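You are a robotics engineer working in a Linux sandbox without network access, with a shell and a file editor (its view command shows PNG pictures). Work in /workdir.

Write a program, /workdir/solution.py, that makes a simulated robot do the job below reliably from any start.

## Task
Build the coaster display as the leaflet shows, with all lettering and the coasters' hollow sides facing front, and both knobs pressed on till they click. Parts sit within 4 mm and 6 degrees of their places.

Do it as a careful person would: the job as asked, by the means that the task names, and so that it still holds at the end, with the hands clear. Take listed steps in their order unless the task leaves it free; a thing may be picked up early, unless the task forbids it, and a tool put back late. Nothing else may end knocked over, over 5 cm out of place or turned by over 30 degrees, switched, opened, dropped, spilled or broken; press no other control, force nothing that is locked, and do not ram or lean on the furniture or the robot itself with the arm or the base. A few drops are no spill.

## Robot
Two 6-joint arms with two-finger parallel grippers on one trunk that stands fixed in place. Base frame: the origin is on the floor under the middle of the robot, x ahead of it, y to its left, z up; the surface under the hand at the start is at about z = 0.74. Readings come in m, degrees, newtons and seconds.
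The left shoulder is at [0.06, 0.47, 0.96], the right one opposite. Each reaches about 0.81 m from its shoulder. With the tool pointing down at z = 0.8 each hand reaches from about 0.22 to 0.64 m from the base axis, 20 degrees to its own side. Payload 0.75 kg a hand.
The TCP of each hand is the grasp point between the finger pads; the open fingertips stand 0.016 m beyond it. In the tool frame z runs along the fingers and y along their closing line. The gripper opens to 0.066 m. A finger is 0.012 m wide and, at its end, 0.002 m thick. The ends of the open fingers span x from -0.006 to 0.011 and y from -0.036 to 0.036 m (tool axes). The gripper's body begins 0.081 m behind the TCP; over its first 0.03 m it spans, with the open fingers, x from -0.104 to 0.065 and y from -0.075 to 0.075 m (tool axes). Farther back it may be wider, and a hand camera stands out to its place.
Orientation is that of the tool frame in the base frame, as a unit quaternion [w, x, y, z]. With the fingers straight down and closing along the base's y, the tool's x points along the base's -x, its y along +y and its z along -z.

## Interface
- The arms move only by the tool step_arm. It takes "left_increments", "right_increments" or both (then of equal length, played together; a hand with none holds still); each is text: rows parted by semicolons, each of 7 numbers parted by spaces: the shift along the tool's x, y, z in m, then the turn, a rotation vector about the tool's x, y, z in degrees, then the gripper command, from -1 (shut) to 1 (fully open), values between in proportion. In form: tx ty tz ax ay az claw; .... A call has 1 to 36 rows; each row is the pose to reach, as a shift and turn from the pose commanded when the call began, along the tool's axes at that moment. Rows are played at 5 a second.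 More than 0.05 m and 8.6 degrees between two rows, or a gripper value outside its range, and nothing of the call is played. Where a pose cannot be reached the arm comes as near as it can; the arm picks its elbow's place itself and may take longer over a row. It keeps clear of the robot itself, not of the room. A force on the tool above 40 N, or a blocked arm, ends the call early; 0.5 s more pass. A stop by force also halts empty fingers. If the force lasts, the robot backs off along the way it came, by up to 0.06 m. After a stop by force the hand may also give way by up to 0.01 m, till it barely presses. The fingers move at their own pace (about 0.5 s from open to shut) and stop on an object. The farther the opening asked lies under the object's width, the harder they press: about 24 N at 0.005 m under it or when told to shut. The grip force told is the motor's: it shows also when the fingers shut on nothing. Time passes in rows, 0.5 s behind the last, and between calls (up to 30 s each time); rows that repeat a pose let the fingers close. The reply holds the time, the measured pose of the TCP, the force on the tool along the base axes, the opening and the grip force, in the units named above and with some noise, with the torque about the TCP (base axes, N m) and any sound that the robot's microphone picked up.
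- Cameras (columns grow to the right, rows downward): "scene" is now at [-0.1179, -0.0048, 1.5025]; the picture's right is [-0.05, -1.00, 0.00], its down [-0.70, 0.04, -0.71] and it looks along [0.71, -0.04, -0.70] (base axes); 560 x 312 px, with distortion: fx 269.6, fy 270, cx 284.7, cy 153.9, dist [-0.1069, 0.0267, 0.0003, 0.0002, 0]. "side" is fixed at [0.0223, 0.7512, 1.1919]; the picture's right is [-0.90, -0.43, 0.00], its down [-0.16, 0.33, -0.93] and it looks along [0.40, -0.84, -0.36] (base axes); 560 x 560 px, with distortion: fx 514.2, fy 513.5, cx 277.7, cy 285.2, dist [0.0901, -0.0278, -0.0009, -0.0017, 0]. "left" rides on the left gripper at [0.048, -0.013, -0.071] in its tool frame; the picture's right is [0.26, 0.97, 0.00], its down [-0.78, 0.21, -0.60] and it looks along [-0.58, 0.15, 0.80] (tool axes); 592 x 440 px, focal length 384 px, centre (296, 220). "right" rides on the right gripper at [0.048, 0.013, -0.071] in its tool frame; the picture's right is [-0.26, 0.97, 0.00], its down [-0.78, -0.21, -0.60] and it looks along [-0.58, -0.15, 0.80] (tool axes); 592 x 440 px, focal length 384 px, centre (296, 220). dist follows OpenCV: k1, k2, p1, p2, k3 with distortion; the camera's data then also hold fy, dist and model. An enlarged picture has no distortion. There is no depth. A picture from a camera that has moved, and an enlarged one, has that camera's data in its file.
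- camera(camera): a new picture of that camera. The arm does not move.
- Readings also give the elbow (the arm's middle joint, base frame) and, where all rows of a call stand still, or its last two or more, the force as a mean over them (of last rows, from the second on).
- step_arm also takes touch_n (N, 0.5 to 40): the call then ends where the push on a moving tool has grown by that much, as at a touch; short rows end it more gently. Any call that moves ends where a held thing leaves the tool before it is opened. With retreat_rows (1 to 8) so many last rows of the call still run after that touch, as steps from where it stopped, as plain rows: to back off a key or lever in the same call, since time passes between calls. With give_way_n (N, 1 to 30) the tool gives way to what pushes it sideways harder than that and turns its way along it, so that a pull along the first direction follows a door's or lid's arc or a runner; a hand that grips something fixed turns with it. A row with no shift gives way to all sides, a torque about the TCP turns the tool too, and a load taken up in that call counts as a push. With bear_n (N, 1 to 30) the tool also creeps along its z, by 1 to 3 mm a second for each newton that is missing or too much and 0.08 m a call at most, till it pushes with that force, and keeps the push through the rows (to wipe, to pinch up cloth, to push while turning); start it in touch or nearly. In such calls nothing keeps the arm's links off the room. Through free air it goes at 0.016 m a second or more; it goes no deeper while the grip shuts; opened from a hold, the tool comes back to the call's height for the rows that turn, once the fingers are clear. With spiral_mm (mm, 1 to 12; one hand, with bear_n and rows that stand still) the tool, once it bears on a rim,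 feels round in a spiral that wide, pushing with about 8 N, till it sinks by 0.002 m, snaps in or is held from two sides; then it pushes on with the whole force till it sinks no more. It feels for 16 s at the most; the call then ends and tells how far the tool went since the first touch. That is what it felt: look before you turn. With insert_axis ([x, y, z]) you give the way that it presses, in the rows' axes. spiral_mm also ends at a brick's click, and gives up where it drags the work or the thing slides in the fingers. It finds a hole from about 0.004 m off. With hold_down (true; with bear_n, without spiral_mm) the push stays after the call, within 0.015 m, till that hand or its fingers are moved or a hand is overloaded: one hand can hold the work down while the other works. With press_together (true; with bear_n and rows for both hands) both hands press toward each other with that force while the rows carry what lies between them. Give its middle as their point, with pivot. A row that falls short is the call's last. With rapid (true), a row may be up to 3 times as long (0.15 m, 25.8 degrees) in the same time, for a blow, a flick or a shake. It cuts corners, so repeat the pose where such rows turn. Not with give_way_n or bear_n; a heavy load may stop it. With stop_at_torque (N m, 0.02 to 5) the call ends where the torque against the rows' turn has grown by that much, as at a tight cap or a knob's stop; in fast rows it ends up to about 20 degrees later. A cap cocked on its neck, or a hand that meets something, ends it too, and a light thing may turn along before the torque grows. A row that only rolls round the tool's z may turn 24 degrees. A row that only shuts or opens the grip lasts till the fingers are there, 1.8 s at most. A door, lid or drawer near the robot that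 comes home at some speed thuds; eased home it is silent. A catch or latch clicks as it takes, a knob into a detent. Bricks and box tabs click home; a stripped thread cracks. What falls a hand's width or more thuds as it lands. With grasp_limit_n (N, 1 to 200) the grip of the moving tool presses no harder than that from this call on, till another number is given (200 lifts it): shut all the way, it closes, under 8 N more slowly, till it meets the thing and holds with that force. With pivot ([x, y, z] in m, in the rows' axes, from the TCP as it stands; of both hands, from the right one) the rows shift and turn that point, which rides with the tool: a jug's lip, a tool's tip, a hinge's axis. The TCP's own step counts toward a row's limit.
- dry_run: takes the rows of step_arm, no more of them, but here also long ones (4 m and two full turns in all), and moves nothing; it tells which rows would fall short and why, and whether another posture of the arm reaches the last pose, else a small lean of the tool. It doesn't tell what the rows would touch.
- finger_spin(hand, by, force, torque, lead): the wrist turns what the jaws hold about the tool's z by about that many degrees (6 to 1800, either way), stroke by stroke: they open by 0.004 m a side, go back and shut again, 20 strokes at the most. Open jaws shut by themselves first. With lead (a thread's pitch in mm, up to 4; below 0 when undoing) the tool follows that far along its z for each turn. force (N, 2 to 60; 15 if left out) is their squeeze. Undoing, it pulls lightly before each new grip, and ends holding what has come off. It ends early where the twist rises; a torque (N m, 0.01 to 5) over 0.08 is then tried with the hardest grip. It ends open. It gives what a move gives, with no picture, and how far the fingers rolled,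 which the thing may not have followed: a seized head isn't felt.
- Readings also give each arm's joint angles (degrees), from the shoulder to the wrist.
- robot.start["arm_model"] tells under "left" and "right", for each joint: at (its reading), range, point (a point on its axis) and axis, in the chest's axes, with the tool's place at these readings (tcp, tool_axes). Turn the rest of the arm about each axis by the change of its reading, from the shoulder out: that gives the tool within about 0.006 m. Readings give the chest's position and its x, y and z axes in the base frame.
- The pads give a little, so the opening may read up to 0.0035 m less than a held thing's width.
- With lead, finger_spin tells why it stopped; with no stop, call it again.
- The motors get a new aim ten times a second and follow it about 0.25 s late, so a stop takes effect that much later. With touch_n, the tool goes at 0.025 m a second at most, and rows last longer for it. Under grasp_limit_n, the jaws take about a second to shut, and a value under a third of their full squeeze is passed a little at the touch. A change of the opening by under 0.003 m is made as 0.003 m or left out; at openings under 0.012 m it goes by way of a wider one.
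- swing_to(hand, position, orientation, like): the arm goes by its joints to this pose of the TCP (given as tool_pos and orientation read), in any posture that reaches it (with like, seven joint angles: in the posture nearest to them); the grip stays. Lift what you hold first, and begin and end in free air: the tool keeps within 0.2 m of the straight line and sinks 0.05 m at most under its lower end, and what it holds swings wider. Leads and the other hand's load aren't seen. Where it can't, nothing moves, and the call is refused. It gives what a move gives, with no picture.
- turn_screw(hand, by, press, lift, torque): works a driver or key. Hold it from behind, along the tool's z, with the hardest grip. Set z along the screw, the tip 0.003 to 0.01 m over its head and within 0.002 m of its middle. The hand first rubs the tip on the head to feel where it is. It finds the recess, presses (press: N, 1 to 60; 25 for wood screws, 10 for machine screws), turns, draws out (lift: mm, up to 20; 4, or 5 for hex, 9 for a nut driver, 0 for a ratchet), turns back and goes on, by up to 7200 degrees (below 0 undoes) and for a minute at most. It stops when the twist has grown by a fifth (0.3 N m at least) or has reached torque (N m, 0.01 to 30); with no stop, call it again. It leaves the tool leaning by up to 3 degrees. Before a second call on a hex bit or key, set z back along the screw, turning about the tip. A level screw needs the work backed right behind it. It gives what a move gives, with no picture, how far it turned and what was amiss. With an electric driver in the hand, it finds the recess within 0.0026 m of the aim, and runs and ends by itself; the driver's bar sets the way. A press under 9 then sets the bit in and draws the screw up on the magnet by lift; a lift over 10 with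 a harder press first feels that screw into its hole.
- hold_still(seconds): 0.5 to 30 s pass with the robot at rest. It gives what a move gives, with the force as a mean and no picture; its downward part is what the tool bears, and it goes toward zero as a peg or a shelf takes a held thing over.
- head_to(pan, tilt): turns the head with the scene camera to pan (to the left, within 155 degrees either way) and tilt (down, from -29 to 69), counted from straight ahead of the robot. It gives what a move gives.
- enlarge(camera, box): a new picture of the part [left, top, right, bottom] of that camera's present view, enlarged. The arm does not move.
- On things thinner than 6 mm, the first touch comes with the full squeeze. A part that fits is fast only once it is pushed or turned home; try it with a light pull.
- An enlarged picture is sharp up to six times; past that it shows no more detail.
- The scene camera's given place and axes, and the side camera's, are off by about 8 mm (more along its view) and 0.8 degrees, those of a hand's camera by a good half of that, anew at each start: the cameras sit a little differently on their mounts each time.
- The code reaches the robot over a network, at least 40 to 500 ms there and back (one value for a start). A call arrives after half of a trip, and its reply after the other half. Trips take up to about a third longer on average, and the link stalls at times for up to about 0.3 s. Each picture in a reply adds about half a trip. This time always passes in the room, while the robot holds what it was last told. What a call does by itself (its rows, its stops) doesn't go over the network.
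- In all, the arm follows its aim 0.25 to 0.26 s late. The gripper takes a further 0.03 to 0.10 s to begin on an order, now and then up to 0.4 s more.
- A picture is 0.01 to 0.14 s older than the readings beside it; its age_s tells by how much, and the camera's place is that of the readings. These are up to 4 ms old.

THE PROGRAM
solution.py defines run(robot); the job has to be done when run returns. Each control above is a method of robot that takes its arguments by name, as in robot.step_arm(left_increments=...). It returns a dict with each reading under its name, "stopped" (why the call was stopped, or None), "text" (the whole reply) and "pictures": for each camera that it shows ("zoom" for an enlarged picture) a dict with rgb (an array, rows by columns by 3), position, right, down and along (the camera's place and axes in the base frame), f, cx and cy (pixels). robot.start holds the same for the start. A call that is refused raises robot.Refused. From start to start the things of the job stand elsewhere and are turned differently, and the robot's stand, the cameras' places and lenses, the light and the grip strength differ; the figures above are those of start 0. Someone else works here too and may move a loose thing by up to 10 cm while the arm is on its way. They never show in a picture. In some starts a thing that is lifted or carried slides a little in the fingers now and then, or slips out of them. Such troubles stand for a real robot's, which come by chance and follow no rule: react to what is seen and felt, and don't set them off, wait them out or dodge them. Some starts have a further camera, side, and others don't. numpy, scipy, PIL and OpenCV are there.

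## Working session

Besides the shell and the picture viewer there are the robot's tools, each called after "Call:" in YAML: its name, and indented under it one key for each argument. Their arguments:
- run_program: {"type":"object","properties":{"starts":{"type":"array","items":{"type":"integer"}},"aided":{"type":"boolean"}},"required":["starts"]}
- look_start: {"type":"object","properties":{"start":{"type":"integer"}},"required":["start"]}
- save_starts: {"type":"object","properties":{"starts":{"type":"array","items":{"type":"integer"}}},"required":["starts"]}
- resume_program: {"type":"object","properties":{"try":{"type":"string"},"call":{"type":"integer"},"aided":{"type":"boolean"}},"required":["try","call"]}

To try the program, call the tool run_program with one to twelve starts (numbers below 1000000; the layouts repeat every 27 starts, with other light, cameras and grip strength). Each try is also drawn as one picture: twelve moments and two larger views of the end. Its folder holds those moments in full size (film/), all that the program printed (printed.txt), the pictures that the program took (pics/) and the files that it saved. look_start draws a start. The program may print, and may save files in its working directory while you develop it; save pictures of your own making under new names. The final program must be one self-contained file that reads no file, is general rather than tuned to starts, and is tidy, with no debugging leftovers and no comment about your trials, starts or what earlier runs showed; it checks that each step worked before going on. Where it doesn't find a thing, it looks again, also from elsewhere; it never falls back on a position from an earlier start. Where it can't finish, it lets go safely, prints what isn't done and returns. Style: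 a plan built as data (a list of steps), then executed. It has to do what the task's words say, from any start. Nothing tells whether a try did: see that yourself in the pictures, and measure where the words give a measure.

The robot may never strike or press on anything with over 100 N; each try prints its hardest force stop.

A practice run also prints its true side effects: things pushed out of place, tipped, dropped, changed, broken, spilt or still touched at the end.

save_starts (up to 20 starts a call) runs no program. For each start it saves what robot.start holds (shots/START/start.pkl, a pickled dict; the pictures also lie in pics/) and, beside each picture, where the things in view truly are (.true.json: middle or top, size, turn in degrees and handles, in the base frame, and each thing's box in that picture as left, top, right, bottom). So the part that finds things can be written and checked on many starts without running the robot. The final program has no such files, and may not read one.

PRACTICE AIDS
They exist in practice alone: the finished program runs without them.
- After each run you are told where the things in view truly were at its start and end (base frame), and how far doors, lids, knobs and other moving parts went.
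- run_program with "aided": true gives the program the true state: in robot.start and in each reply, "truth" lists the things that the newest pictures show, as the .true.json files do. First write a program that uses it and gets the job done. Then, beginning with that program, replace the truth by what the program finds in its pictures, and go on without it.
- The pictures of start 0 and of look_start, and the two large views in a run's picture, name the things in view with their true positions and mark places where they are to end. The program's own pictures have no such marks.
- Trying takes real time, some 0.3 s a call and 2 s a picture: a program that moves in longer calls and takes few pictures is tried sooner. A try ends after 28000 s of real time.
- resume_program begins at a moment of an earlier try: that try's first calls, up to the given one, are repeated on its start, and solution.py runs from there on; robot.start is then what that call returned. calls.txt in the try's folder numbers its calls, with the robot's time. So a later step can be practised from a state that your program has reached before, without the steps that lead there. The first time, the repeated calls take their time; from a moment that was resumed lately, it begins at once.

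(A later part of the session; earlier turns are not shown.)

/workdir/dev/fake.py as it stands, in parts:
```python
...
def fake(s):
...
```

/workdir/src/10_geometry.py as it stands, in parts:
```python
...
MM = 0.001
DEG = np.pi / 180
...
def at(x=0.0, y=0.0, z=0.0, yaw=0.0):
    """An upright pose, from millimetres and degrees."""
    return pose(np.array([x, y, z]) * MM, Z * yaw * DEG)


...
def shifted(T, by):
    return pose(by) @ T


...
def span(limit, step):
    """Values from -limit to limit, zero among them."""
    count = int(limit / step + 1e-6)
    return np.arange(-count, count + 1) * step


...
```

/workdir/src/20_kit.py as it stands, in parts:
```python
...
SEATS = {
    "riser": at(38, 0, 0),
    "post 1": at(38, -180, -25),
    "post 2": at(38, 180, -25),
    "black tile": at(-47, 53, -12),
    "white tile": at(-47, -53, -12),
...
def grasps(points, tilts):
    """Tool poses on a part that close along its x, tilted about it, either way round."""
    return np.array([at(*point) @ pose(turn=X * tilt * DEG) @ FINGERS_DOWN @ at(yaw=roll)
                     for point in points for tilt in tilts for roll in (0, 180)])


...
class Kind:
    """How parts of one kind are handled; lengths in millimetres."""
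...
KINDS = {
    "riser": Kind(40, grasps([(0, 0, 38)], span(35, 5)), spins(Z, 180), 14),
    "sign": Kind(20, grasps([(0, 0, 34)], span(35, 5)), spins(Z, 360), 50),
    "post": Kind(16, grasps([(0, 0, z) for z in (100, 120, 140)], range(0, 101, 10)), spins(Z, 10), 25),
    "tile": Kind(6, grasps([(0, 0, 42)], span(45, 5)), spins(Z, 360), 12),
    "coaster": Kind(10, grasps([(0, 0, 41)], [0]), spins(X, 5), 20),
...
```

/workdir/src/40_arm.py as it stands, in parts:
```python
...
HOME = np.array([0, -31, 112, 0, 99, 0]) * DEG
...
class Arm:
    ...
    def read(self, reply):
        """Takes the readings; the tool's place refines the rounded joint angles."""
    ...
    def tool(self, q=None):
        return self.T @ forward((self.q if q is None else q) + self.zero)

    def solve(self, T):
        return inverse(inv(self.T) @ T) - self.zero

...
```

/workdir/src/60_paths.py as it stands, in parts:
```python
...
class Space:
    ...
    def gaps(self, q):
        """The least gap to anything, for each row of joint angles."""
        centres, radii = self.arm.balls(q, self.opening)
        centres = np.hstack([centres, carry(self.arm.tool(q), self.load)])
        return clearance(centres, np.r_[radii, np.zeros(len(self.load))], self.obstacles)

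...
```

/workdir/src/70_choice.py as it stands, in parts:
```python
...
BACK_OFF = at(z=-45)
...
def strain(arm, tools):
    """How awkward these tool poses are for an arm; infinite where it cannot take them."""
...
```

```bash
cd /workdir && cat src/50_bench.py src/60_paths.py src/70_choice.py
```

```text
# ---------------------------------------------------------------------------
# The model of the bench, and how it is kept up to date
# ---------------------------------------------------------------------------

class Bench:
    """All things on the table, and the cameras that watch them."""

    def __init__(self, machine):
        self.machine, self.arms = machine, machine.arms
        self.things = {}
        self.fixtures = []
        self.lens = self.head = self.white = None

    def __getitem__(self, name):
        return self.things[name]

    def add(self, name, kind, shape, T):
        self.things[name] = Body(shape, T, name, kind)
        return self.things[name]

    def scene(self):
        """Everything that can hide something, with held parts where their hands are."""
        for arm in self.arms:
            if arm.held:
                arm.held.T = arm.tool() @ arm.in_hand
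        return [*self.things.values(), *(body for arm in self.arms for body in arm.bodies())]

    # Pictures

    def turn_head(self, pan, tilt):
        self.machine.call("head_to", pan=pan, tilt=tilt)
        self.lens = self.machine.call("camera", camera="scene")["pictures"]["scene"]
        self.head = stated_pose(self.lens)

    def zoom(self, points, margin=0.025):
        """An enlarged picture of the head camera that takes in these points."""
        lens = self.lens
        local = carry(inv(self.head), points)
        rays = local[:, :2] / local[:, 2:]
        squared = np.minimum((rays * rays).sum(1, keepdims=True), 1.5)
        k1, k2 = lens.get("dist", (0, 0))[:2]
        pixels = lens["f"] * rays * (1 + k1 * squared + k2 * squared ** 2) + [lens["cx"], lens["cy"]]
        size = np.array(lens["rgb"].shape[1::-1])
        extent = np.ptp(pixels, axis=0) + 2 * margin * lens["f"] / local[:, 2].mean()
        half = size * np.clip((extent / size).max(), 1 / 6, 1) / 2
        middle = np.clip((pixels.min(0) + pixels.max(0)) / 2, half, size - half)
        box = [int(round(value)) for value in (*(middle - half), *(middle + half))]
        picture = self.machine.call("enlarge", camera="scene", box=box)["pictures"]["zoom"]
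        if self.white is None:
            self.white = white_of(picture["rgb"])
        return View(picture, self.head, self.white)

    def hand_view(self, arm):
        picture = self.machine.call("camera", camera=arm.side)["pictures"][arm.side]
        arm.read_picture(picture)
        if arm.white is None:
            arm.white = white_of(picture["rgb"])
        return View(picture, arm.tool() @ arm.mount, arm.white)

    def overview(self):
        """Enlarged pictures that cover the board and the table beside it."""
        board = self["board"].T
        return [self.zoom(carry(board, block((x - 90, x + 90), (y - 160, y + 160), (0, 50)) * MM))
                for x in (-90, 100) for y in (-300, 0, 300)]

    # Finding things

    def search(self, views, body, centre, reach, turn, bodies=None):
        """Finds an upright body within reach (mm) and turn (degrees) of a place; gives its score."""
        others = [other for other in self.scene() if other.kind == ""]
        start, results = body.T, []
        for yaw in span(turn, 12):
            body.T = pose(np.r_[centre[:2], start[2, 3]], Z * (heading(start) + yaw * DEG))
            motions = flat_motions(body.T[:3, 3], reach, 5, min(turn, 4.5), 3)
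            motion, score = sweep(views, [body], others, motions)
            results.append((score, motion @ body.T))
        score, body.T = max(results, key=lambda result: result[0])
        motion, score = sweep(views, [body], others,
                              flat_motions(body.T[:3, 3], (8, 8), 1.5, min(turn, 3), 0.5))
        body.T = motion @ body.T
        return score

    def survey(self):
        """Finds the board and all parts, and calibrates the head camera on them."""
        top = TABLE_TOP / MM + BOARD_THICKNESS
        board = self.add("board", "board", BOARD, at(450, 0, top))
        wide = [self.zoom(block((200, 720), (-560, 560), (top, top + 60)) * MM)]
        if self.search(wide, board, board.T[:3, 3], (140, 160), 12) < 0.2:
            raise Failed("the work board is not in sight")
        fit(wide, [board], self.scene(), [Free([board], board.T, (20, 20, 0), (0, 0, 2)),
                                          Free(wide, self.head, 8, 0.8)], 6)
        self.head = wide[0].T
        views = self.overview()
        self.name_racked_parts(views)
        wide = [self.zoom(board.points, 0.05)]
        for name, shape, height in (("riser", RISER, 0), ("sign", SIGN, 0)):
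            body = self.add(name, name, shape, board.T @ at(z=height))
            self.search(wide, body, board.middle, (200, 130), 24)
        self.find_plinth(wide)
        self.find_knobs(wide)
        for reach in (10, 5):
            frees = [Free(views, self.head, 8, 0.8), Free([board], board.T, 0, 0)]
            frees += [self.play_of(body) for body in self.things.values() if body is not board]
            frees[1] = Free(self.things.values(), board.T, (10, 10, 0), (0, 0, 1))
            fit(views, self.things.values(), self.scene(), frees, reach)
            self.head = views[0].T
        return views

    def play_of(self, body):
        """How far a resting body may be from where the model has it."""
        shift, turn = {
            "coaster": ((1, 0.5, 0.3), (0, 1, 0.5)), "tile": ((1, 1, 0.3), (0.2, 2, 1)),
            "post": ((0.7, 0.7, 0.3), (1, 1, 0)), "knob": ((5, 5, 0), 0),
            "plinth": ((5, 5, 0.2), (0.02, 0.02, 2))}.get(body.kind, ((5, 5, 0), (0, 0, 2)))
        return Free([body], body.T, shift, turn)

    def name_racked_parts(self, views):
        """Tells by their paint which coaster and which tile stands in which slot."""
        board = self["board"].T
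        for kind, shape_of, paints, slots in (("coaster", coaster_shape, COLOURS, COASTER_RACK),
                                              ("tile", tile_shape, ("black", "white"), TILE_RACK)):
            parts = [self.add(f"{paint} {kind}", kind, shape_of(paint), board @ slot)
                     for paint, slot in zip(paints, slots)]
            scores = np.zeros((len(slots), len(slots)))
            for place, stand_in in enumerate(parts):
                for line in outlines(views, [stand_in], self.scene()):
                    pixels = (line.pixels(stand_in.T) - 6 * line.normals)[None]
                    scores[:, place] += [read_at(line.view.likeness(p), pixels).sum() for p in paints]
            order = max(itertools.permutations(range(len(slots))),
                        key=lambda order: scores[range(len(slots)), order].sum())
            for part, place in zip(parts, order):
                part.T = board @ slots[place]
        for number, slot in enumerate(POST_STAND, 1):
            self.add(f"post {number}", "post", POST, board @ slot)

    def find_plinth(self, views):
        board, results = self["board"], []
        plinth = self.add("plinth", "plinth", PLINTH, board.T)
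        for yaw in (0, 180):
            plinth.T = board.T @ at(z=PLINTH_HEIGHT, yaw=yaw)
            results.append((self.search(views, plinth, (board.T @ at(60))[:3, 3], (160, 90), 12),
                            plinth.T))
        plinth.T = max(results, key=lambda result: result[0])[1]

    def find_knobs(self, views):
        board = self["board"]
        for number in (1, 2):
            knob = self.add(f"knob {number}", "knob", KNOB, board.T)
            self.search(views, knob, (board.T @ at(0, 330))[:3, 3], (150, 200), 0)
            for view in views:
                centre = view.project(knob.middle)[0]
                cv2.circle(view.likeness("pink"), tuple(int(c) for c in centre), 9, 0, -1)


# ---------------------------------------------------------------------------
# Clear paths
# ---------------------------------------------------------------------------

ROBOT_PLATE = Shape([(None, block((-300, 205), (-650, 650), (700, 840)))])
SURROUNDINGS = Shape([(None, block((-220, 600), (-800, 800), (-60, -BOARD_THICKNESS))),
                      (None, block((245, 450), (-330, 330), (-BOARD_THICKNESS, 280)))])


def skin(shape, spacing=0.008):
    """Points all over the edges of a shape."""
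    counts = (norm(shape.b - shape.a) / spacing).astype(int) + 2
    points = np.vstack([np.linspace(a, b, n) for a, b, n in zip(shape.a, shape.b, counts)])
    return points[np.unique((points / spacing * 1.5).round(), axis=0, return_index=True)[1]]


class Space:
    """Where one arm, and what it holds, may be."""

    def __init__(self, bench, arm, ignore=(), opening=None, loaded=True):
        self.arm = arm
        self.opening = arm.opening if opening is None else opening
        self.load = np.zeros((0, 3))
        if loaded and arm.held:
            self.load, ignore = carry(arm.in_hand, skin(arm.held.shape)), (arm.held, *ignore)
        bench.scene()
        self.obstacles = [body for body in bench.things.values() if body not in ignore]
        self.obstacles += [Body(ROBOT_PLATE, np.eye(4)), Body(SURROUNDINGS, bench["board"].T)]
        self.obstacles += [body for other in bench.arms if other is not arm for body in other.bodies()]

    def gaps(self, q):
        """The least gap to anything, for each row of joint angles."""
        centres, radii = self.arm.balls(q, self.opening)
        centres = np.hstack([centres, carry(self.arm.tool(q), self.load)])
        return clearance(centres, np.r_[radii, np.zeros(len(self.load))], self.obstacles)

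    def route(self, goal, margin=0.03):
        """Joint angles that lead from where the arm is to the goal, clear of everything."""
        start = self.arm.q
        ends = self.arm.tool(np.array([start, goal]))[:, :3, 3]
        end_gaps = self.gaps(np.array([start, goal]))

        def clear(a, b):
            q = paced([[a, b]], 0.012)[0]
            away = norm(self.arm.tool(q)[:, None, :3, 3] - ends)
            wanted = np.minimum(margin, (0.7 * end_gaps - 1 * MM + 0.2 * away).min(1))
            return all((self.gaps(q[part]) >= wanted[part]).all()
                       for part in (slice(3, None, 6), slice(None)) if len(q[part]))

        def raised(q):
            ups = [self.arm.solve(shifted(self.arm.tool(q), Z * up)) for up in (0.04, 0.09, 0.15)]
            return [q] + [up for up in ups if joint_room(up) > 0 and abs(up - q).max() < 1]

        if clear(start, goal):
            return [goal]
        firsts = [q for q in raised(start) if q is start or clear(start, q)]
        lasts = [q for q in raised(goal) if q is goal or clear(q, goal)]
        for first, last in sorted(itertools.product(firsts, lasts),
                                  key=lambda way: norm(way[0] - start) + norm(way[1] - goal)):
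            if clear(first, last):
                return [first, last, goal]
        first, last = firsts[-1], lasts[-1]
        random = np.random.default_rng(0)
        detours = (first + last) / 2 + random.normal(size=(400, 6)) * np.linspace(0.1, 0.8, 400)[:, None]
        detours = detours[joint_room(detours) > 0]
        for detour in detours[self.gaps(detours) > margin][:60]:
            if clear(first, detour) and clear(detour, last):
                return [first, detour, last, goal]
        raise Failed(f"the {self.arm.side} arm has no clear way")


def travel(bench, arm, goal):
    """Takes an arm to these joint angles by a clear way."""
    way = Space(bench, arm).route(goal)
    bench.machine.play({arm: np.array(way) - JOINT_SAG}, 0.03 if arm.held else 0.045)


def viewpoints(bench, arm, count):
    """Joint angles, unlike one another, from which the hand camera sees the plinth."""
    random = np.random.default_rng(1)
    side, plinth = SIDES[arm.side], bench["plinth"]
    target = plinth.middle + random.uniform(-1, 1, (3000, 3)) * [0.05, 0.08, 0] + Y * side * 0.05
    eye = random.uniform([0.26, -0.05, 0.96], [0.58, 0.36, 1.12], (3000, 3)) * [1, side, 1]
    along = unit(target - eye)
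    right = unit(np.cross(random.normal(size=(3000, 3)), along))
    cameras = pose(eye)
    cameras[:, :3, :3] = np.stack([right, np.cross(along, right), along], -1)
    q = arm.solve(cameras @ pose(turn=-X * 12 * DEG) @ inv(arm.mount))
    q = q[(joint_room(q) > 5 * DEG) & (arm.tool(q)[:, 2, 2] < -0.25)]
    q = q[Space(bench, arm).gaps(q) > 0.039]
    weights = np.array([3, 2, 2, 1, 1.5, 0.7])
    chosen = [q[norm((q - arm.q) * weights).argmin()]]
    while len(chosen) < count:
        chosen.append(q[norm((q[:, None] - chosen) * weights).min(1).argmax()])
    tour = [chosen.pop(0)]
    while chosen:
        tour.append(chosen.pop(norm(np.array(chosen) - tour[-1]).argmin()))
    return tour


def calibrate(bench, arm):
    """Finds an arm's errors from pictures that its camera takes of the bench."""
    things = list(bench.things.values())
    for q in viewpoints(bench, arm, 12):
        travel(bench, arm, q)
        view = bench.hand_view(arm)
        reach = 9 if len(arm.sightings) < 3 else 3
        turns = grid(span(reach, 0.5), span(reach, 0.5), span(reach * 0.7, 2)) * DEG
        motion, _ = sweep([view], things, bench.scene(), view.T @ pose(turn=turns) @ inv(view.T), 3)
        view.T = inv(motion) @ view.T
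        for pixels in (14, 6):
            covariance = fit([view], things, bench.scene(), [Free([view], view.T, 15, 3)], pixels)
        if agreement([view], bench["plinth"], bench.scene()) > 0.45:
            arm.calibrate(arm.q, view.T, covariance)
    travel(bench, arm, HOME)
    if len(arm.sightings) < 6:
        raise Failed(f"the {arm.side} hand camera did not see the bench well enough")


# ---------------------------------------------------------------------------
# Choosing hands and grasps
# ---------------------------------------------------------------------------

BACK_OFF = at(z=-45)
HOVER = 18 * MM


def open_gap(part):
    kind = KINDS[part.kind]
    return (kind.width + 2 * kind.slack) * MM


def strain(arm, tools):
    """How awkward these tool poses are for an arm; infinite where it cannot take them."""
    q = arm.solve(tools)
    room = joint_room(q)
    stretch = np.maximum(0, 1 - (q[..., 2] - JOINT_LOW[2]) / (35 * DEG))
    camera_level = 1 + (tools @ arm.mount)[..., 2, 2]
    cost = (3 * stretch ** 2 + 2 * np.maximum(0, 1 - room / (15 * DEG)) ** 2
            + 0.6 * (1 + tools[..., 2, 2]) + 0.6 * camera_level ** 2)
    return np.where(room > 0, cost, np.inf)


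def visit_costs(bench, arm, part, T, holds, lift):
    """For each way to hold a part, the cost of taking it from T or of leaving it there."""
    tools = T @ holds
    backed, lifted = tools @ BACK_OFF, shifted(tools, Z * lift)
    cost = np.maximum.reduce([strain(arm, poses) for poses in (tools, backed, lifted)])
    q = arm.solve(np.array([tools, backed, lifted]))
    cost[abs(q - q[0]).max((0, 2)) > 50 * DEG] = np.inf
    fine = np.isfinite(cost)
    if fine.any():
        around = Space(bench, arm, [part], open_gap(part), loaded=False)
        gap = np.minimum(around.gaps(q[1, fine]), around.gaps(q[2, fine]))
        gap = np.minimum(gap, around.gaps(q[0, fine]))
        around.obstacles = [Body(part.shape, T)]
        gap = np.minimum(gap, around.gaps(q[0, fine]) + 4 * MM * (around.gaps(q[0, fine]) > 4 * MM))
        around.obstacles = [Body(part.shape, T)]
        cost[fine] += np.where(gap > 2.5 * MM, 4 * np.maximum(0, 1 - gap / (12 * MM)) ** 2, np.inf)
    return cost


def choose_grasp(bench, part, goal, lift, arms=None):
    """The cost, arm and grasp that serve best both to take a part and to leave it at goal."""
    kind = KINDS[part.kind]
    holds = kind.turns[None] @ kind.grasps[:, None]
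    options = []
    for arm in arms or bench.arms:
        take, leave = (visit_costs(bench, arm, part, T, holds.reshape(-1, 4, 4), height)
                       .reshape(holds.shape[:2]) for T, height in ((part.T, 0.04), (goal, lift)))
        total = take.min(1) + leave.min(1)
        best = total.argmin()
        options.append((total[best], arm, holds[best, take[best].argmin()],
                        holds[best, leave[best].argmin()]))
    return min(options, key=lambda option: option[0])
```

```bash
cd /workdir && for f in debug t1 t2 replay fake x mont lay; do echo "#### $f"; cat dev/$f.py; done; ls runs; ls runs/010*; ls shots/0 shots/0/pics
```

```text
#### debug


# ======================= development hooks =======================
import pickle, time, os
np.set_printoptions(precision=2, suppress=True, linewidth=170)
def overlay(view, bodies, scene, sc=2):
    im = (np.clip(view.image[..., ::-1], 0, 1.25) * 204).astype('u1')
    im = cv2.resize(im, None, fx=sc, fy=sc, interpolation=cv2.INTER_CUBIC)
    for line in outlines([view], bodies, scene, 4):
        off, w = line.edges(3)
        for u, o, k in zip(line.pixels(line.body.T), off, w):
            col = (255, 255, 0) if k > .2 and abs(o) < 1.3 else (255, 0, 255)
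            cv2.circle(im, tuple(np.round(((u + .5) * sc - .5) * 8).astype(int)), 6, col, -1, cv2.LINE_AA, 3)
    return im
def sheet(name, ims, cols=3):
    H = max(i.shape[0] for i in ims); W = max(i.shape[1] for i in ims)
    ims = [cv2.copyMakeBorder(i, 0, H - i.shape[0], 0, W - i.shape[1], 0) for i in ims]
    ims += [ims[0] * 0] * (-len(ims) % cols)
    cv2.imwrite(name, np.vstack([np.hstack(ims[i:i + cols]) for i in range(0, len(ims), cols)]), [cv2.IMWRITE_JPEG_QUALITY, 88] if name.endswith('jpg') else [])
def mmdeg(T): return twist(T) / np.repeat([MM, DEG], 3)
KEYS = {'plinth': 'plinth', 'riser': 'riser', 'sign': 'header', 'board': 'board', 'post': 'sign post', 'knob': 'knob'}
def truth_error(bench, truth, names=None):
    tb = [t for t in truth if 'board' in t['name']]
    if not tb: return 'no board'
    tb = tb[0]; B = pose([*tb['centre'][:2], .749], Z * np.radians(tb['yaw'] + 90)); out = []
    for n, b in bench.things.items():
        if names and n not in names: continue
        key = KEYS.get(b.kind) or (n.split()[0] + (' display' if b.kind == 'coaster' else ' price'))
        mine = carry(inv(bench['board'].T), b.middle[None])[0]
        c = [carry(inv(B), np.array([t['centre']]))[0] for t in truth if key in t['name']]
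        if c and n != 'board':
            e = min((mine - x for x in c), key=norm) / MM
            out.append('%s(%.0f %.0f %.0f)' % (n.replace(' ', '')[:6], *e))
    return ' '.join(out)
class Recorder:
    def __init__(s, robot): s.r = robot; s.start = robot.start; s.Refused = robot.Refused; s.log = []; s.truth = robot.start.get('truth'); s.t = 0
    def __getattr__(s, name):
        def f(**k):
            r = getattr(s.r, name)(**k); s.log.append((name, k, r))
            s.t = r.get('t', s.t)
            if r.get('truth'): s.truth = r['truth']
            return r
        return f
    def save(s): pickle.dump((s.start, s.log), open('rec.pkl', 'wb'))
def cal_report(arm):
    off = np.array([mmdeg(inv(c @ inv(arm.mount)) @ arm.tool(q)) for q, c, _ in arm.sightings])
    print(arm.side, len(off), 'rms', off.std(0), 'max', abs(off).max(0), 'zero', arm.zero / DEG, 'base', arm.errors[6:12] / np.repeat([MM, DEG], 3), 'mount', arm.errors[12:] / np.repeat([MM, DEG], 3))
SHOTS = []
def keep_views():
    old = Bench.hand_view
    def f(self, arm):
        v = old(self, arm); SHOTS.append((v, [Body(b.shape, b.T.copy(), b.name, b.kind) for b in self.scene()])); return v
    Bench.hand_view = f
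#### t1
def run(robot):
    R = Recorder(robot); keep_views()
    try:
        m = Machine(R); b = Bench(m)
        for arm in m.arms: m.swing(arm, HOME)
        b.turn_head(0, 52)
        views = b.survey()
        print(truth_error(b, robot.start['truth']))
        print({n[:6]: round(float(agreement(views, x, b.scene())), 2) for n, x in b.things.items()})
        sheet('survey.jpg', [overlay(v, b.things.values(), b.scene(), 1.15) for v in views[::-1]])
        for arm in m.arms:
            calibrate(b, arm); cal_report(arm)
        print('cpu', time.process_time())
        sheet('cal.jpg', [overlay(v, [x for x in s if x.kind], s, .56) for v, s in SHOTS], 6)
        rng = np.random.default_rng(0)
        for arm in m.arms:
            s = SIDES[arm.side]
            for p, t in (([.43, .1 * s, .97], 10), ([.43, -.05 * s, .97], 50), ([.5, .3 * s, 1.02], 0)):
                T = pose(p, X * (np.pi - s * t * DEG)) @ pose(turn=Z * -s * np.pi / 2)
                if joint_room(arm.solve(T)) < 0: T = T @ pose(turn=Z * np.pi)
                travel(b, arm, arm.solve(shifted(T, Z * .04))); out = []
                for d in ([0, 0, 0], [0, 0, 0], [0, 0, 0], [0, 0, 0], [0, 0, 0], [1.5, 0, -5], [1.5, 0, -5], [1.5, 0, -5], [1.5, 0, -15], [1.5, 0, -25]):
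                    G = shifted(T, np.array(d) * MM); m.glide(arm, G); out.append('(%.1f %.1f %.1f|%.1f)' % (*((arm.tool() - G)[:3, 3] / MM), norm(twist(inv(G) @ arm.tool())[3:]) / DEG))
                print(*out)
            travel(b, arm, HOME)
    finally: R.save()
#### t2
def run(robot):
    R = Recorder(robot)
    try:
        m = Machine(R)
        for arm in m.arms: m.swing(arm, HOME)
        arm = m.arms[1]
        T = pose([.43, -.05, 1.0], X * (np.pi - 30 * DEG * -1)) @ pose(turn=Z * np.pi / 2)
        q = arm.solve(T); print(q / DEG)
        m.play({arm: [q]})
        def show(tag):
            r = R.log[-1][2]; w = np.r_[r['right_wrist_force'], r['right_moment']]
            print(tag, 'err', (arm.q - arm.aim) / DEG, 'tau/K', jacobian(arm.q).T @ w / JOINT_STIFFNESS / DEG, 'mm', (arm.tool() - arm.tool(arm.aim))[:3, 3] / MM)
        show('arrive')
        for s in (0.5, 1, 4): m.call('hold_still', seconds=s); show('hold')
        for i in range(3): m.play({arm: [arm.aim]}); show('same')
        for i in range(8): m.play({arm: [arm.solve(shifted(arm.tool(arm.aim), -Z * .002))]}); show('down2')
        for i in range(5): m.play({arm: [arm.solve(shifted(arm.tool(arm.aim), -Z * .004))]}, .0005, 3); show('slow4')
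        for i in range(8): m.play({arm: [arm.solve(shifted(arm.tool(arm.aim), X * .001))]}, rest=3); show('x1')
        for k in range(4):
            q0 = arm.aim.copy()
            amp = np.linspace(1, 0, 17)[:, None] * JOINT_STICKING * 2 * np.tile([1, 1, -1, -1], 5)[:17, None]
            m.call('step_arm', right_increments=arm.rows(np.vstack([q0 + amp, q0]))); show('dither')
    finally: R.save()
#### replay
import pickle,sys,glob
exec(''.join(open(f).read() for f in sorted(glob.glob('/workdir/src/*.py')))+open('/workdir/dev/debug.py').read())
def load(run): return pickle.load(open(glob.glob(f'/workdir/runs/{run}*/rec.pkl')[0],'rb'))
class Replay:
    class Refused(Exception): pass
    def __init__(s,run): s.start,s.log=load(run); s.i=0
    def __getattr__(s,name):
        def f(**k):
            n,kk,r=s.log[s.i]; s.i+=1
            assert n==name,(n,name,s.i)
            return r
        return f
def joint_history(run):
    """yields (side, aims of the call, q read after)"""
    start,log=load(run); arms={s:Arm(s,start) for s in SIDES}
    for n,k,r in log:
        if 'left_tool_pos' in r:
            for a in arms.values(): a.read(r)
        if n=='swing_to':
            a=arms[k['hand']]; a.aim=np.delete(k['like'],2)*DEG*a.signs
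        if n=='step_arm':
            for s,a in arms.items():
                if s+'_increments' in k:
                    rows=np.array([[float(v) for v in x.split()] for x in k[s+'_increments'].split(';')])
                    aims=inverse(forward(a.aim)@untwist(rows[:,:6]*np.repeat([1,DEG],3))); old=a.aim; a.aim=aims[-1]
                    yield s,old,aims,a.q.copy(),r
#### fake
exec(open('/workdir/dev/replay.py').read())
sys.path.insert(0,'/workdir/dev')
from lay import layout
def fake(s):
    class R: start=pickle.load(open(f'/workdir/shots/{s}/start.pkl','rb'))
    m=Machine(R);b=Bench(m);T=layout(s)
    for a in m.arms: a.q=HOME.copy()
    def P(t,z,flip=0): return pose([*t['centre'][:2],z],Z*np.radians((t['yaw']+180)%180-90+180*flip))
    B=b.add('board','board',BOARD,P(T['coaster display work board'][0],.749)).T
    b.add('plinth','plinth',PLINTH,P(T['terrazzo display plinth'][0],.791,s%27 in(14,26)))
    b.add('riser','riser',RISER,P(T['slotted oak riser'][0],.749))
    b.add('sign','sign',SIGN,P(T['header sign'][0],.749,s%27 in(5,6,19,20,23,24)))
    for c,sl in zip(('green','orange','purple','yellow','red','blue'),COASTER_RACK): b.add(c+' coaster','coaster',coaster_shape(c),B@sl)
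    for c,sl in zip(('black','white'),TILE_RACK): b.add(c+' tile','tile',tile_shape(c),B@sl)
    for i,sl in enumerate(POST_STAND): b.add(f'post {i+1}','post',POST,B@sl)
    for i,t in enumerate(sorted(T['post knob'],key=lambda t:t['centre'][1])): b.add(f'knob {i+1}','knob',KNOB,P(t,.749 if (inv(B)@P(t,0))[1,3]<.4 else .74))
    return b
#### x
exec(open('dev/fake.py').read())
PX=float(sys.argv[1])
for s in (0,4,6,10,14,16,18,22,24,26):
    b=fake(s);B=b['board'].T;out=[];t0=time.time()
    def mv(n,goals,lift):
        p=b[n];o=[(*choose_grasp(b,p,g,lift),g) for g in goals];c,a,h1,h2,g=min(o,key=lambda x:x[0])
        tl=lambda T:np.degrees(np.arccos(-T[2,2]))
        out.append('%s %s%.1f(%d,%d)'%(n[:2]+n[-1],a.side[0],c,tl(p.T@h1),tl(g@h2)) if c<99 else n[:2]+n[-1]+' XXXX');p.T=g
    rev=s in (14,26)
    mv('sign',[B@at(10,-505,-9,-90 if not rev else 90)],.02);mv('riser',[B@at(10,-445,-9,90)],.02)
    x=max(-100,(PX+.04*rev-B[0,3])/MM);y=np.clip(-B[1,3]/MM,-35,35)
    P=b['plinth'].T=B@at(x,y,42,180*rev)
    for n in SEATS:
        g=P@SEATS[n]
        if rev and n[:4] in('post','knob'): g=P@SEATS[n[:5]+str(3-int(n[5]))]
        mv(n,[g],KINDS[b[n].kind].sink*MM+HOVER)
    print(s,P[:2,3],*out,'%.0fs'%(time.time()-t0))
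#### mont
import sys,cv2,numpy as np
# usage: mont.py out cols scale files...
out,cols,sc=sys.argv[1],int(sys.argv[2]),float(sys.argv[3])
ims=[]
for f in sys.argv[4:]:
    i=cv2.imread(f)
    i=cv2.resize(i,None,fx=sc,fy=sc,interpolation=cv2.INTER_CUBIC if sc>1 else cv2.INTER_AREA)
    cv2.putText(i,f.split('/')[-1][:-4],(3,12),0,0.45,(0,255,255),1)
    ims.append(i)
H=max(i.shape[0] for i in ims);W=max(i.shape[1] for i in ims)
rows=(len(ims)+cols-1)//cols
M=np.zeros((rows*H,cols*W,3),np.uint8)
for k,i in enumerate(ims):
    M[k//cols*H:k//cols*H+i.shape[0],k%cols*W:k%cols*W+i.shape[1]]=i
cv2.imwrite(out,M)
#### lay
import json,glob,numpy as np
def layout(s):
    T={}
    for f in sorted(glob.glob(f'/workdir/shots/{s}/pics/*.true.json')):
        seen={}
        for t in json.load(open(f))['things']: seen.setdefault(t['name'],[]).append(t)
        for k,v in seen.items():
            if len(v)>len(T.get(k,[])): T[k]=v
    return T
if __name__=='__main__':
  for s in range(27):
    T=layout(s);b=T['coaster display work board'][0];a=np.radians(b['yaw']+90);c=np.array(b['centre'][:2]);R=np.array([[np.cos(a),np.sin(a)],[-np.sin(a),np.cos(a)]])
    f=lambda t:'(%4.0f %4.0f %4.0f)'%(*(R@(np.array(t['centre'][:2])-c)*1000),(t['yaw']-b['yaw']+90)%180-90)
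    print('%2d'%s,'B %.3f %6.3f %3.0f'%(*c,b['yaw']+90),'P',f(T['terrazzo display plinth'][0]),'R',f(T['slotted oak riser'][0]),'S',f(T['header sign'][0]),'K',*[f(k)[:10] for k in T.get('post knob',[])])
003_start0
004_start14
004_start21
004_start26
004_start5
005_start2
006_start2
006_start3
007_start0
008_start26
009_start4
010_start4
calls.txt
film
film.png
pics
printed.txt
rec.pkl
solution.py
shots/0:
pics
start.pkl

shots/0/pics:
000_left.json
000_left.png
000_left.true.json
000_right.json
000_right.png
000_right.true.json
000_scene.json
000_scene.png
000_scene.true.json
000_side.json
000_side.png
000_side.true.json
```

View /workdir/start0/pics/000_scene.png

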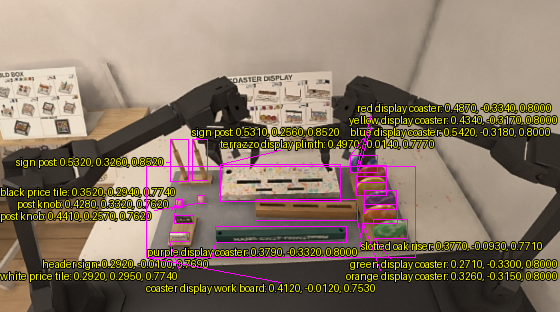

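View /workdir/start0/pics/000_side.png

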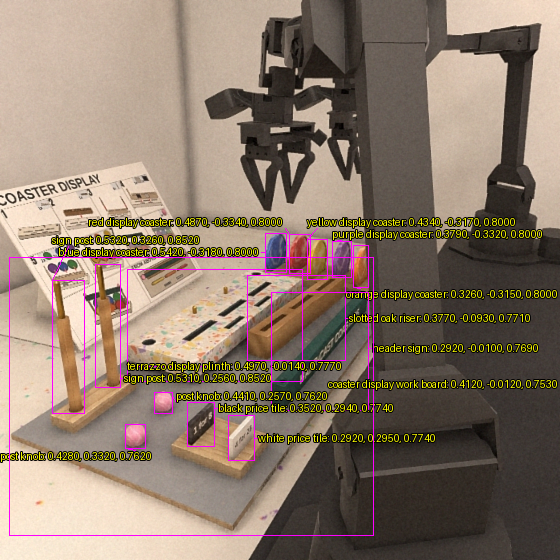

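```bash
cd /workdir && ls runs/003_start0/pics | head -60; python dev/lay.py
```

```text
000_left.json
000_left.png
000_right.json
000_right.png
000_scene.json
000_scene.png
000_side.json
000_side.png
003_scene.json
003_scene.png
004_zoom.json
004_zoom.png
005_zoom.json
005_zoom.png
006_zoom.json
006_zoom.png
007_zoom.json
007_zoom.png
008_zoom.json
008_zoom.png
009_zoom.json
009_zoom.png
010_zoom.json
010_zoom.png
011_zoom.json
011_zoom.png
012_zoom.json
012_zoom.png
 0 B 0.412 -0.012  -1 P (  85   -1    0) R ( -34  -82   -4) S (-120   -0    0) K (  10  344 (  24  269
 1 B 0.472 -0.005   0 P (  85    1    0) R ( -40    0    0) S (-120    0    0) K (   6  380 (  24  250
 2 B 0.416  0.000   1 P (  85   -0    0) R ( -40   -0    0) S (-120    0    0) K (  25  340 (   6  241
 3 B 0.461  0.002   1 P (  85   -0    0) R ( -40   -0    0) S (-120   -1    0) K (  25  315 (  25  270
 4 B 0.502 -0.005   2 P (  85   -1    0) R ( -40    0    0) S (-120    0    0) K (  28  339 (  28  247
 5 B 0.407 -0.001   0 P (  85    0    0) R ( -40   -1    0) S (-130   27   13) K (  31  359 (  24  270
 6 B 0.454  0.087  -1 P (  85   -1    0) R ( -40    0    0) S (-108   45    3) K (  25  339 (  40  231
 7 B 0.418 -0.014   1 P (  85   -0    0) R ( -40    1    0) S (-120    1    0) K ( -10  444 (  27  271
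 8 B 0.468 -0.009  -1 P (  85   -1    0) R ( -76   55    0) S (-120    1    0) K (  47  385 (  43  268
 9 B 0.411 -0.053  -1 P (  85    0    0) R ( -45   17   -7) S (-120   -0    0) K (  25  340 (  25  270
10 B 0.492 -0.033   0 P (  85    0    0) R ( -40    0    0) S (-123   24    9) K (  39  384 (  23  282
11 B 0.412 -0.045   0 P (  85    1    0) R ( -77   38    0) S (-120   -1    0) K (  47  382 (  37  268
12 B 0.414  0.016   0 P (  85    0    0) R ( -54   18    6) S (-120    0    0) K (  42  349 (  35  232
13 B 0.442 -0.025   0 P (  85   -1    0) R ( -40    0    0) S (-120    1    0) K (  15  395 (  16  229
14 B 0.461 -0.041  -1 P (  79   31   -6) R ( -40   -1    0) S ( -96   -1   -4) K (   8  354 (  23  270
15 B 0.405 -0.027   1 P (  85   -0    0) R ( -40   -0    0) S (-120    0    0) K (  12  315 (  26  270
16 B 0.474 -0.075  -1 P (  85    0    0) R ( -40    0    0) S (-166   46   -1) K (  38  351 (  24  251
17 B 0.459 -0.056   1 P (  85   -0    0) R ( -40   -0    0) S (-120    0    0) K (  25  319 (  26  270
18 B 0.470  0.057  -1 P (  85   -1    0) R ( -40    0    0) S (-120    1    0) K (  26  356 (  19  249
19 B 0.448 -0.037  -1 P (  85   -1    0) R ( -37  -70    3) S (-125   38   11) K (  10  395 (  27  244
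20 B 0.420  0.012   0 P (  85    1    0) R ( -40    0    0) S (-109  -11   -1) K (  33  396 (  43  243
21 B 0.415 -0.002   0 P ( 152   14   -1) R ( -52  -63    4) S (-120    0    0) K (  46  351 (  34  199
22 B 0.470 -0.074  -2 P (  85   -1    0) R ( -40   -0    0) S (-130   74  -13) K (  -4  444 (  11  243
23 B 0.406 -0.025   0 P (  85   -1    0) R ( -40    0    0) S (-121   14  -10) K (  21  322 (   8  262
24 B 0.505 -0.039   0 P (  85   -1    0) R ( -40    0    0) S (-126   19   -5) K (  21  389 (  13  235
25 B 0.412  0.001   0 P (  85    0    0) R ( -22   44   -3) S ( -98   10    1) K (  26  390 (  24  270
26 B 0.507 -0.055   1 P (  67    8   -3) R ( -46  -75    2) S (-120   -1    0) K (  31  387 (  31  280
```

```bash
cd /workdir && python dev/mont.py dev/a.png 3 0.9 runs/003_start0/pics/00[4-9]_zoom.png
```

```text
(no output)
```

View /workdir/dev/a.png

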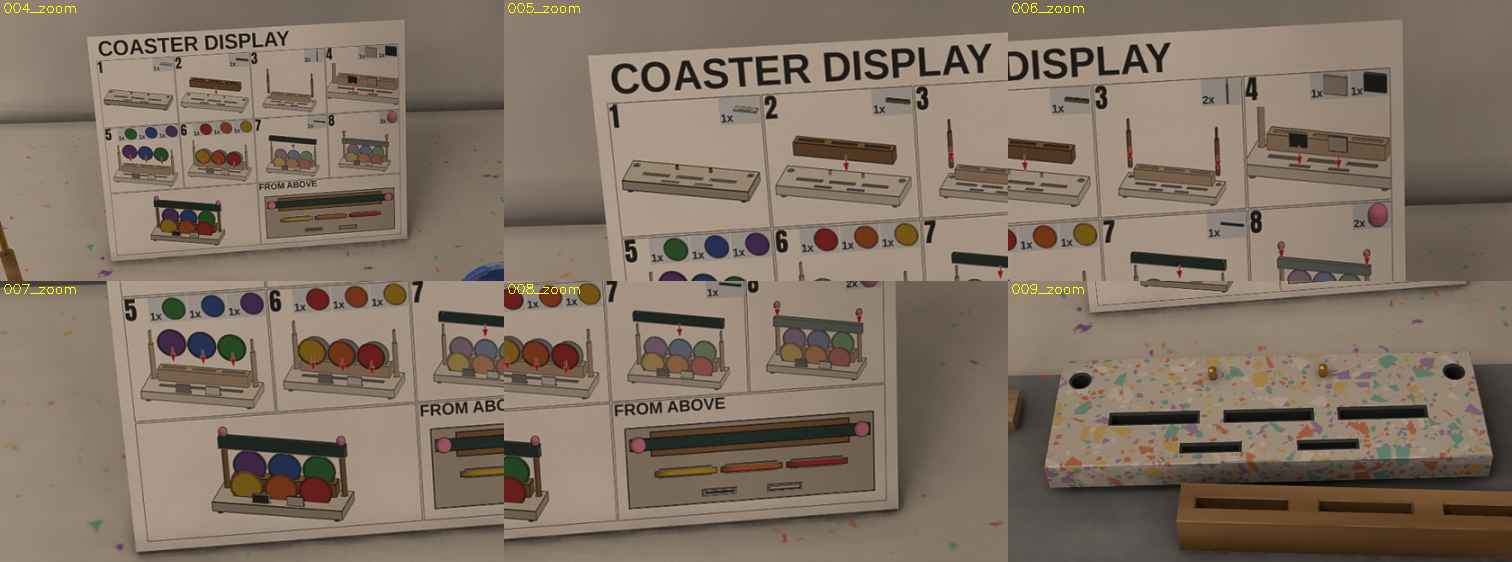

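```bash
cd /workdir && python - <<'E'
import re
p='src/70_choice.py';s=open(p).read()
old=s[s.index("        gap = np.minimum(around.gaps(q[1, fine])"):s.index("        cost[fine] +=")]
new='''        gap = np.min([around.gaps(stage[fine]) for stage in q], axis=0)
'''
s=s.replace(old,new)
open(p,'w').write(s)
p='src/20_kit.py';s=open(p).read()
s=s.replace('"sign": Kind(20, grasps([(0, 0, 34)], span(35, 5))','"sign": Kind(20, grasps([(0, 0, 34)], span(40, 5))')
open(p,'w').write(s)
E
cat > dev/y.py <<'E'
exec(open('dev/fake.py').read())
b=fake(0)
print('home tool',b.arms[0].tool(HOME)[:3,3])
for s in (0,6):
  b=fake(s);B=b['board'].T
  for n in ('riser','sign'): b[n].T=B@at(10,-505,-9,90)
  for px in (.39,.36,.33):
    P=b['plinth'].T=B@at(max(-100,(px-B[0,3])/MM),np.clip(-B[1,3]/MM,-35,35),42)
    g=P@SEATS['sign'];h=KINDS['sign'].grasps
    print(s,P[:2,3])
    for arm in b.arms[1:]:
      for k in h:
        t=g@k
        if t[1,2]>.4:
          print('  ',np.round(np.degrees(np.arccos(-t[2,2]))),arm.solve(t)/DEG,arm.solve(shifted(t,Z*.068))/DEG,strain(arm,np.array([t,t@BACK_OFF,shifted(t,Z*.068)])))
E
python dev/y.py
```

```text
home tool [0.25 0.47 1.09]
0 [0.39 0.  ]
   25.0 [ 46.41  38.34  56.09  18.01  67.66 133.15] [ 46.41  39.23  41.47  16.84  80.76 137.42] [0.08 0.09 0.81]
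   25.0 [ 46.41  38.34  56.09  18.01  67.66 -46.85] [ 46.41  39.23  41.47  16.84  80.76 -42.58] [0.24 0.25 0.97]
   30.0 [ 45.25  35.73  62.25  23.18  61.46 128.78] [ 45.25  35.2   50.13  21.17  73.16 133.94] [0.08 0.08 0.27]
   30.0 [ 45.25  35.73  62.25  23.18  61.46 -51.22] [ 45.25  35.2   50.13  21.17  73.16 -46.06] [0.29 0.29 0.48]
   35.0 [ 44.11  33.68  67.63  29.22  56.01 123.42] [ 44.11  32.16  57.16  26.17  66.63 129.76] [0.11 0.11 0.12]
   35.0 [ 44.11  33.68  67.63  29.22  56.01 -56.58] [ 44.11  32.16  57.16  26.17  66.63 -50.24] [0.38 0.38 0.39]
   40.0 [ 42.99  32.12  72.4   36.3   51.37 116.94] [ 42.99  29.8   63.17  31.94  60.95 124.73] [0.14 0.14 0.14]
   40.0 [ 42.99  32.12  72.4   36.3   51.37 -63.06] [ 42.99  29.8   63.17  31.94  60.95 -55.27] [0.48 0.48 0.48]
0 [0.36 0.  ]
   25.0 [ 48.88  33.45  64.64  17.73  63.41 134.49] [ 48.88  32.92  52.54  16.34  75.5  138.43] [0.06 0.06 0.16]
   25.0 [ 48.88  33.45  64.64  17.73  63.41 -45.51] [ 48.88  32.92  52.54  16.34  75.5  -41.57] [0.22 0.22 0.32]
   30.0 [ 47.74  31.15  70.14  23.03  57.44 129.88] [ 47.74  29.7   59.51  20.73  68.66 134.93] [0.08 0.08 0.08]
   30.0 [ 47.74  31.15  70.14  23.03  57.44 -50.12] [ 47.74  29.7   59.51  20.73  68.66 -45.07] [0.29 0.29 0.29]
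   35.0 [ 46.6   29.31  75.09  29.34  52.12 124.16] [ 46.6   27.11  65.59  25.85  62.51 130.6 ] [0.11 0.11 0.11]
   35.0 [ 46.6   29.31  75.09  29.34  52.12 -55.84] [ 46.6   27.11  65.59  25.85  62.51 -49.4 ] [0.38 0.38 0.38]
   40.0 [ 45.49  27.92  79.55  36.84  47.58 117.16] [ 45.49  25.03  70.98  31.83  57.05 125.32] [0.14 0.14 0.14]
   40.0 [ 45.49  27.92  79.55  36.84  47.58 -62.84] [ 45.49  25.03  70.98  31.83  57.05 -54.68] [0.48 0.48 0.48]
0 [0.33 0.  ]
   25.0 [ 51.55  29.31  71.68  17.29  59.86 136.34] [ 51.55  27.98  60.82  15.72  71.55 140.14] [0.06 0.06 0.06]
   25.0 [ 51.55  29.31  71.68  17.29  59.86 -43.66] [ 51.55  27.98  60.82  15.72  71.55 -39.86] [0.22 0.22 0.22]
   30.0 [ 50.42  27.17  76.81  22.68  53.94 131.54] [ 50.42  25.13  67.    20.12  64.99 136.56] [0.08 0.08 0.08]
   30.0 [ 50.42  27.17  76.81  22.68  53.94 -48.46] [ 50.42  25.13  67.    20.12  64.99 -43.44] [0.29 0.29 0.29]
   35.0 [ 49.3   25.46  81.5   29.22  48.62 125.49] [ 49.3   22.76  72.56  25.31  58.98 132.09] [0.11 0.11 0.11]
   35.0 [ 49.3   25.46  81.5   29.22  48.62 -54.51] [ 49.3   22.76  72.56  25.31  58.98 -47.91] [0.38 0.38 0.38]
   40.0 [ 48.2   24.15  85.77  37.14  44.07 117.97] [ 48.2   20.83  77.6   31.46  53.58 126.56] [0.14 0.14 0.14]
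   40.0 [ 48.2   24.15  85.77  37.14  44.07 -62.03] [ 48.2   20.83  77.6   31.46  53.58 -53.44] [0.48 0.48 0.48]
6 [0.39 0.05]
   25.0 [ 50.12  52.    30.82  15.75  77.69 140.4 ] [ 50.12  55.7    0.    15.41  93.02 144.67] [2.6  2.45  inf]
   25.0 [ 50.12  52.    30.82  15.75  77.69 -39.6 ] [ 50.12  55.7    0.    15.41  93.02 -35.33] [2.76 2.61  inf]
   30.0 [ 49.12  46.57  42.64  20.2   68.18 136.33] [ 49.12  55.95   0.    18.7   88.99 143.77] [0.74 0.55  inf]
   30.0 [ 49.12  46.57  42.64  20.2   68.18 -43.67] [ 49.12  55.95   0.    18.7   88.99 -36.23] [0.95 0.77  inf]
   35.0 [ 48.14  43.04  50.94  25.49  60.69 131.54] [ 48.14  44.33  35.52  23.03  73.57 137.82] [0.27 0.16 1.57]
   35.0 [ 48.14  43.04  50.94  25.49  60.69 -48.46] [ 48.14  44.33  35.52  23.03  73.57 -42.18] [0.54 0.43 1.84]
   40.0 [ 47.17  40.51  57.58  31.81  54.41 125.71] [ 47.17  39.88  45.69  28.16  65.27 132.94] [0.15 0.14 0.57]
   40.0 [ 47.17  40.51  57.58  31.81  54.41 -54.29] [ 47.17  39.88  45.69  28.16  65.27 -47.06] [0.49 0.48 0.92]
6 [0.36 0.05]
   25.0 [ 52.54  44.39  45.14  15.44  70.59 140.95] [ 52.54  50.08  21.18  14.55  88.24 145.74] [0.53 0.51  inf]
   25.0 [ 52.54  44.39  45.14  15.44  70.59 -39.05] [ 52.54  50.08  21.18  14.55  88.24 -34.26] [0.69 0.67  inf]
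   30.0 [ 51.57  40.71  53.39  19.99  62.75 137.  ] [ 51.57  41.83  38.31  18.26  75.94 141.88] [0.16 0.11 1.13]
   30.0 [ 51.57  40.71  53.39  19.99  62.75 -43.  ] [ 51.57  41.83  38.31  18.26  75.94 -38.12] [0.37 0.33 1.34]
   35.0 [ 50.6   37.94  60.15  25.48  55.93 132.06] [ 50.6   37.35  48.17  22.7   67.41 137.88] [0.11 0.11 0.4 ]
   35.0 [ 50.6   37.94  60.15  25.48  55.93 -47.94] [ 50.6   37.35  48.17  22.7   67.41 -42.12] [0.38 0.38 0.67]
   40.0 [ 49.65  35.84  65.92  32.14  50.01 125.87] [ 49.65  34.14  55.81  28.    60.25 133.08] [0.14 0.14 0.17]
   40.0 [ 49.65  35.84  65.92  32.14  50.01 -54.13] [ 49.65  34.14  55.81  28.    60.25 -46.92] [0.48 0.48 0.51]
6 [0.35 0.05]
   25.0 [ 53.05  43.23  47.26  15.36  69.52 141.19] [ 53.05  47.2   26.71  14.41  85.55 145.54] [0.39 0.38 3.95]
   25.0 [ 53.05  43.23  47.26  15.36  69.52 -38.81] [ 53.05  47.2   26.71  14.41  85.55 -34.46] [0.55 0.54 4.11]
   30.0 [ 52.08  39.71  55.17  19.92  61.83 137.24] [ 52.08  40.42  40.87  18.15  74.69 142.  ] [0.12 0.09 0.89]
   30.0 [ 52.08  39.71  55.17  19.92  61.83 -42.76] [ 52.08  40.42  40.87  18.15  74.69 -38.  ] [0.33 0.3  1.1 ]
   35.0 [ 51.11  37.04  61.75  25.44  55.08 132.25] [ 51.11  36.22  50.15  22.6   66.42 138.03] [0.11 0.11 0.3 ]
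   35.0 [ 51.11  37.04  61.75  25.44  55.08 -47.75] [ 51.11  36.22  50.15  22.6   66.42 -41.97] [0.38 0.38 0.57]
   40.0 [ 50.16  35.    67.4   32.18  49.2  125.99] [ 50.16  33.14  57.52  27.93  59.37 133.22] [0.14 0.14 0.15]
   40.0 [ 50.16  35.    67.4   32.18  49.2  -54.01] [ 50.16  33.14  57.52  27.93  59.37 -46.78] [0.48 0.48 0.49]
```

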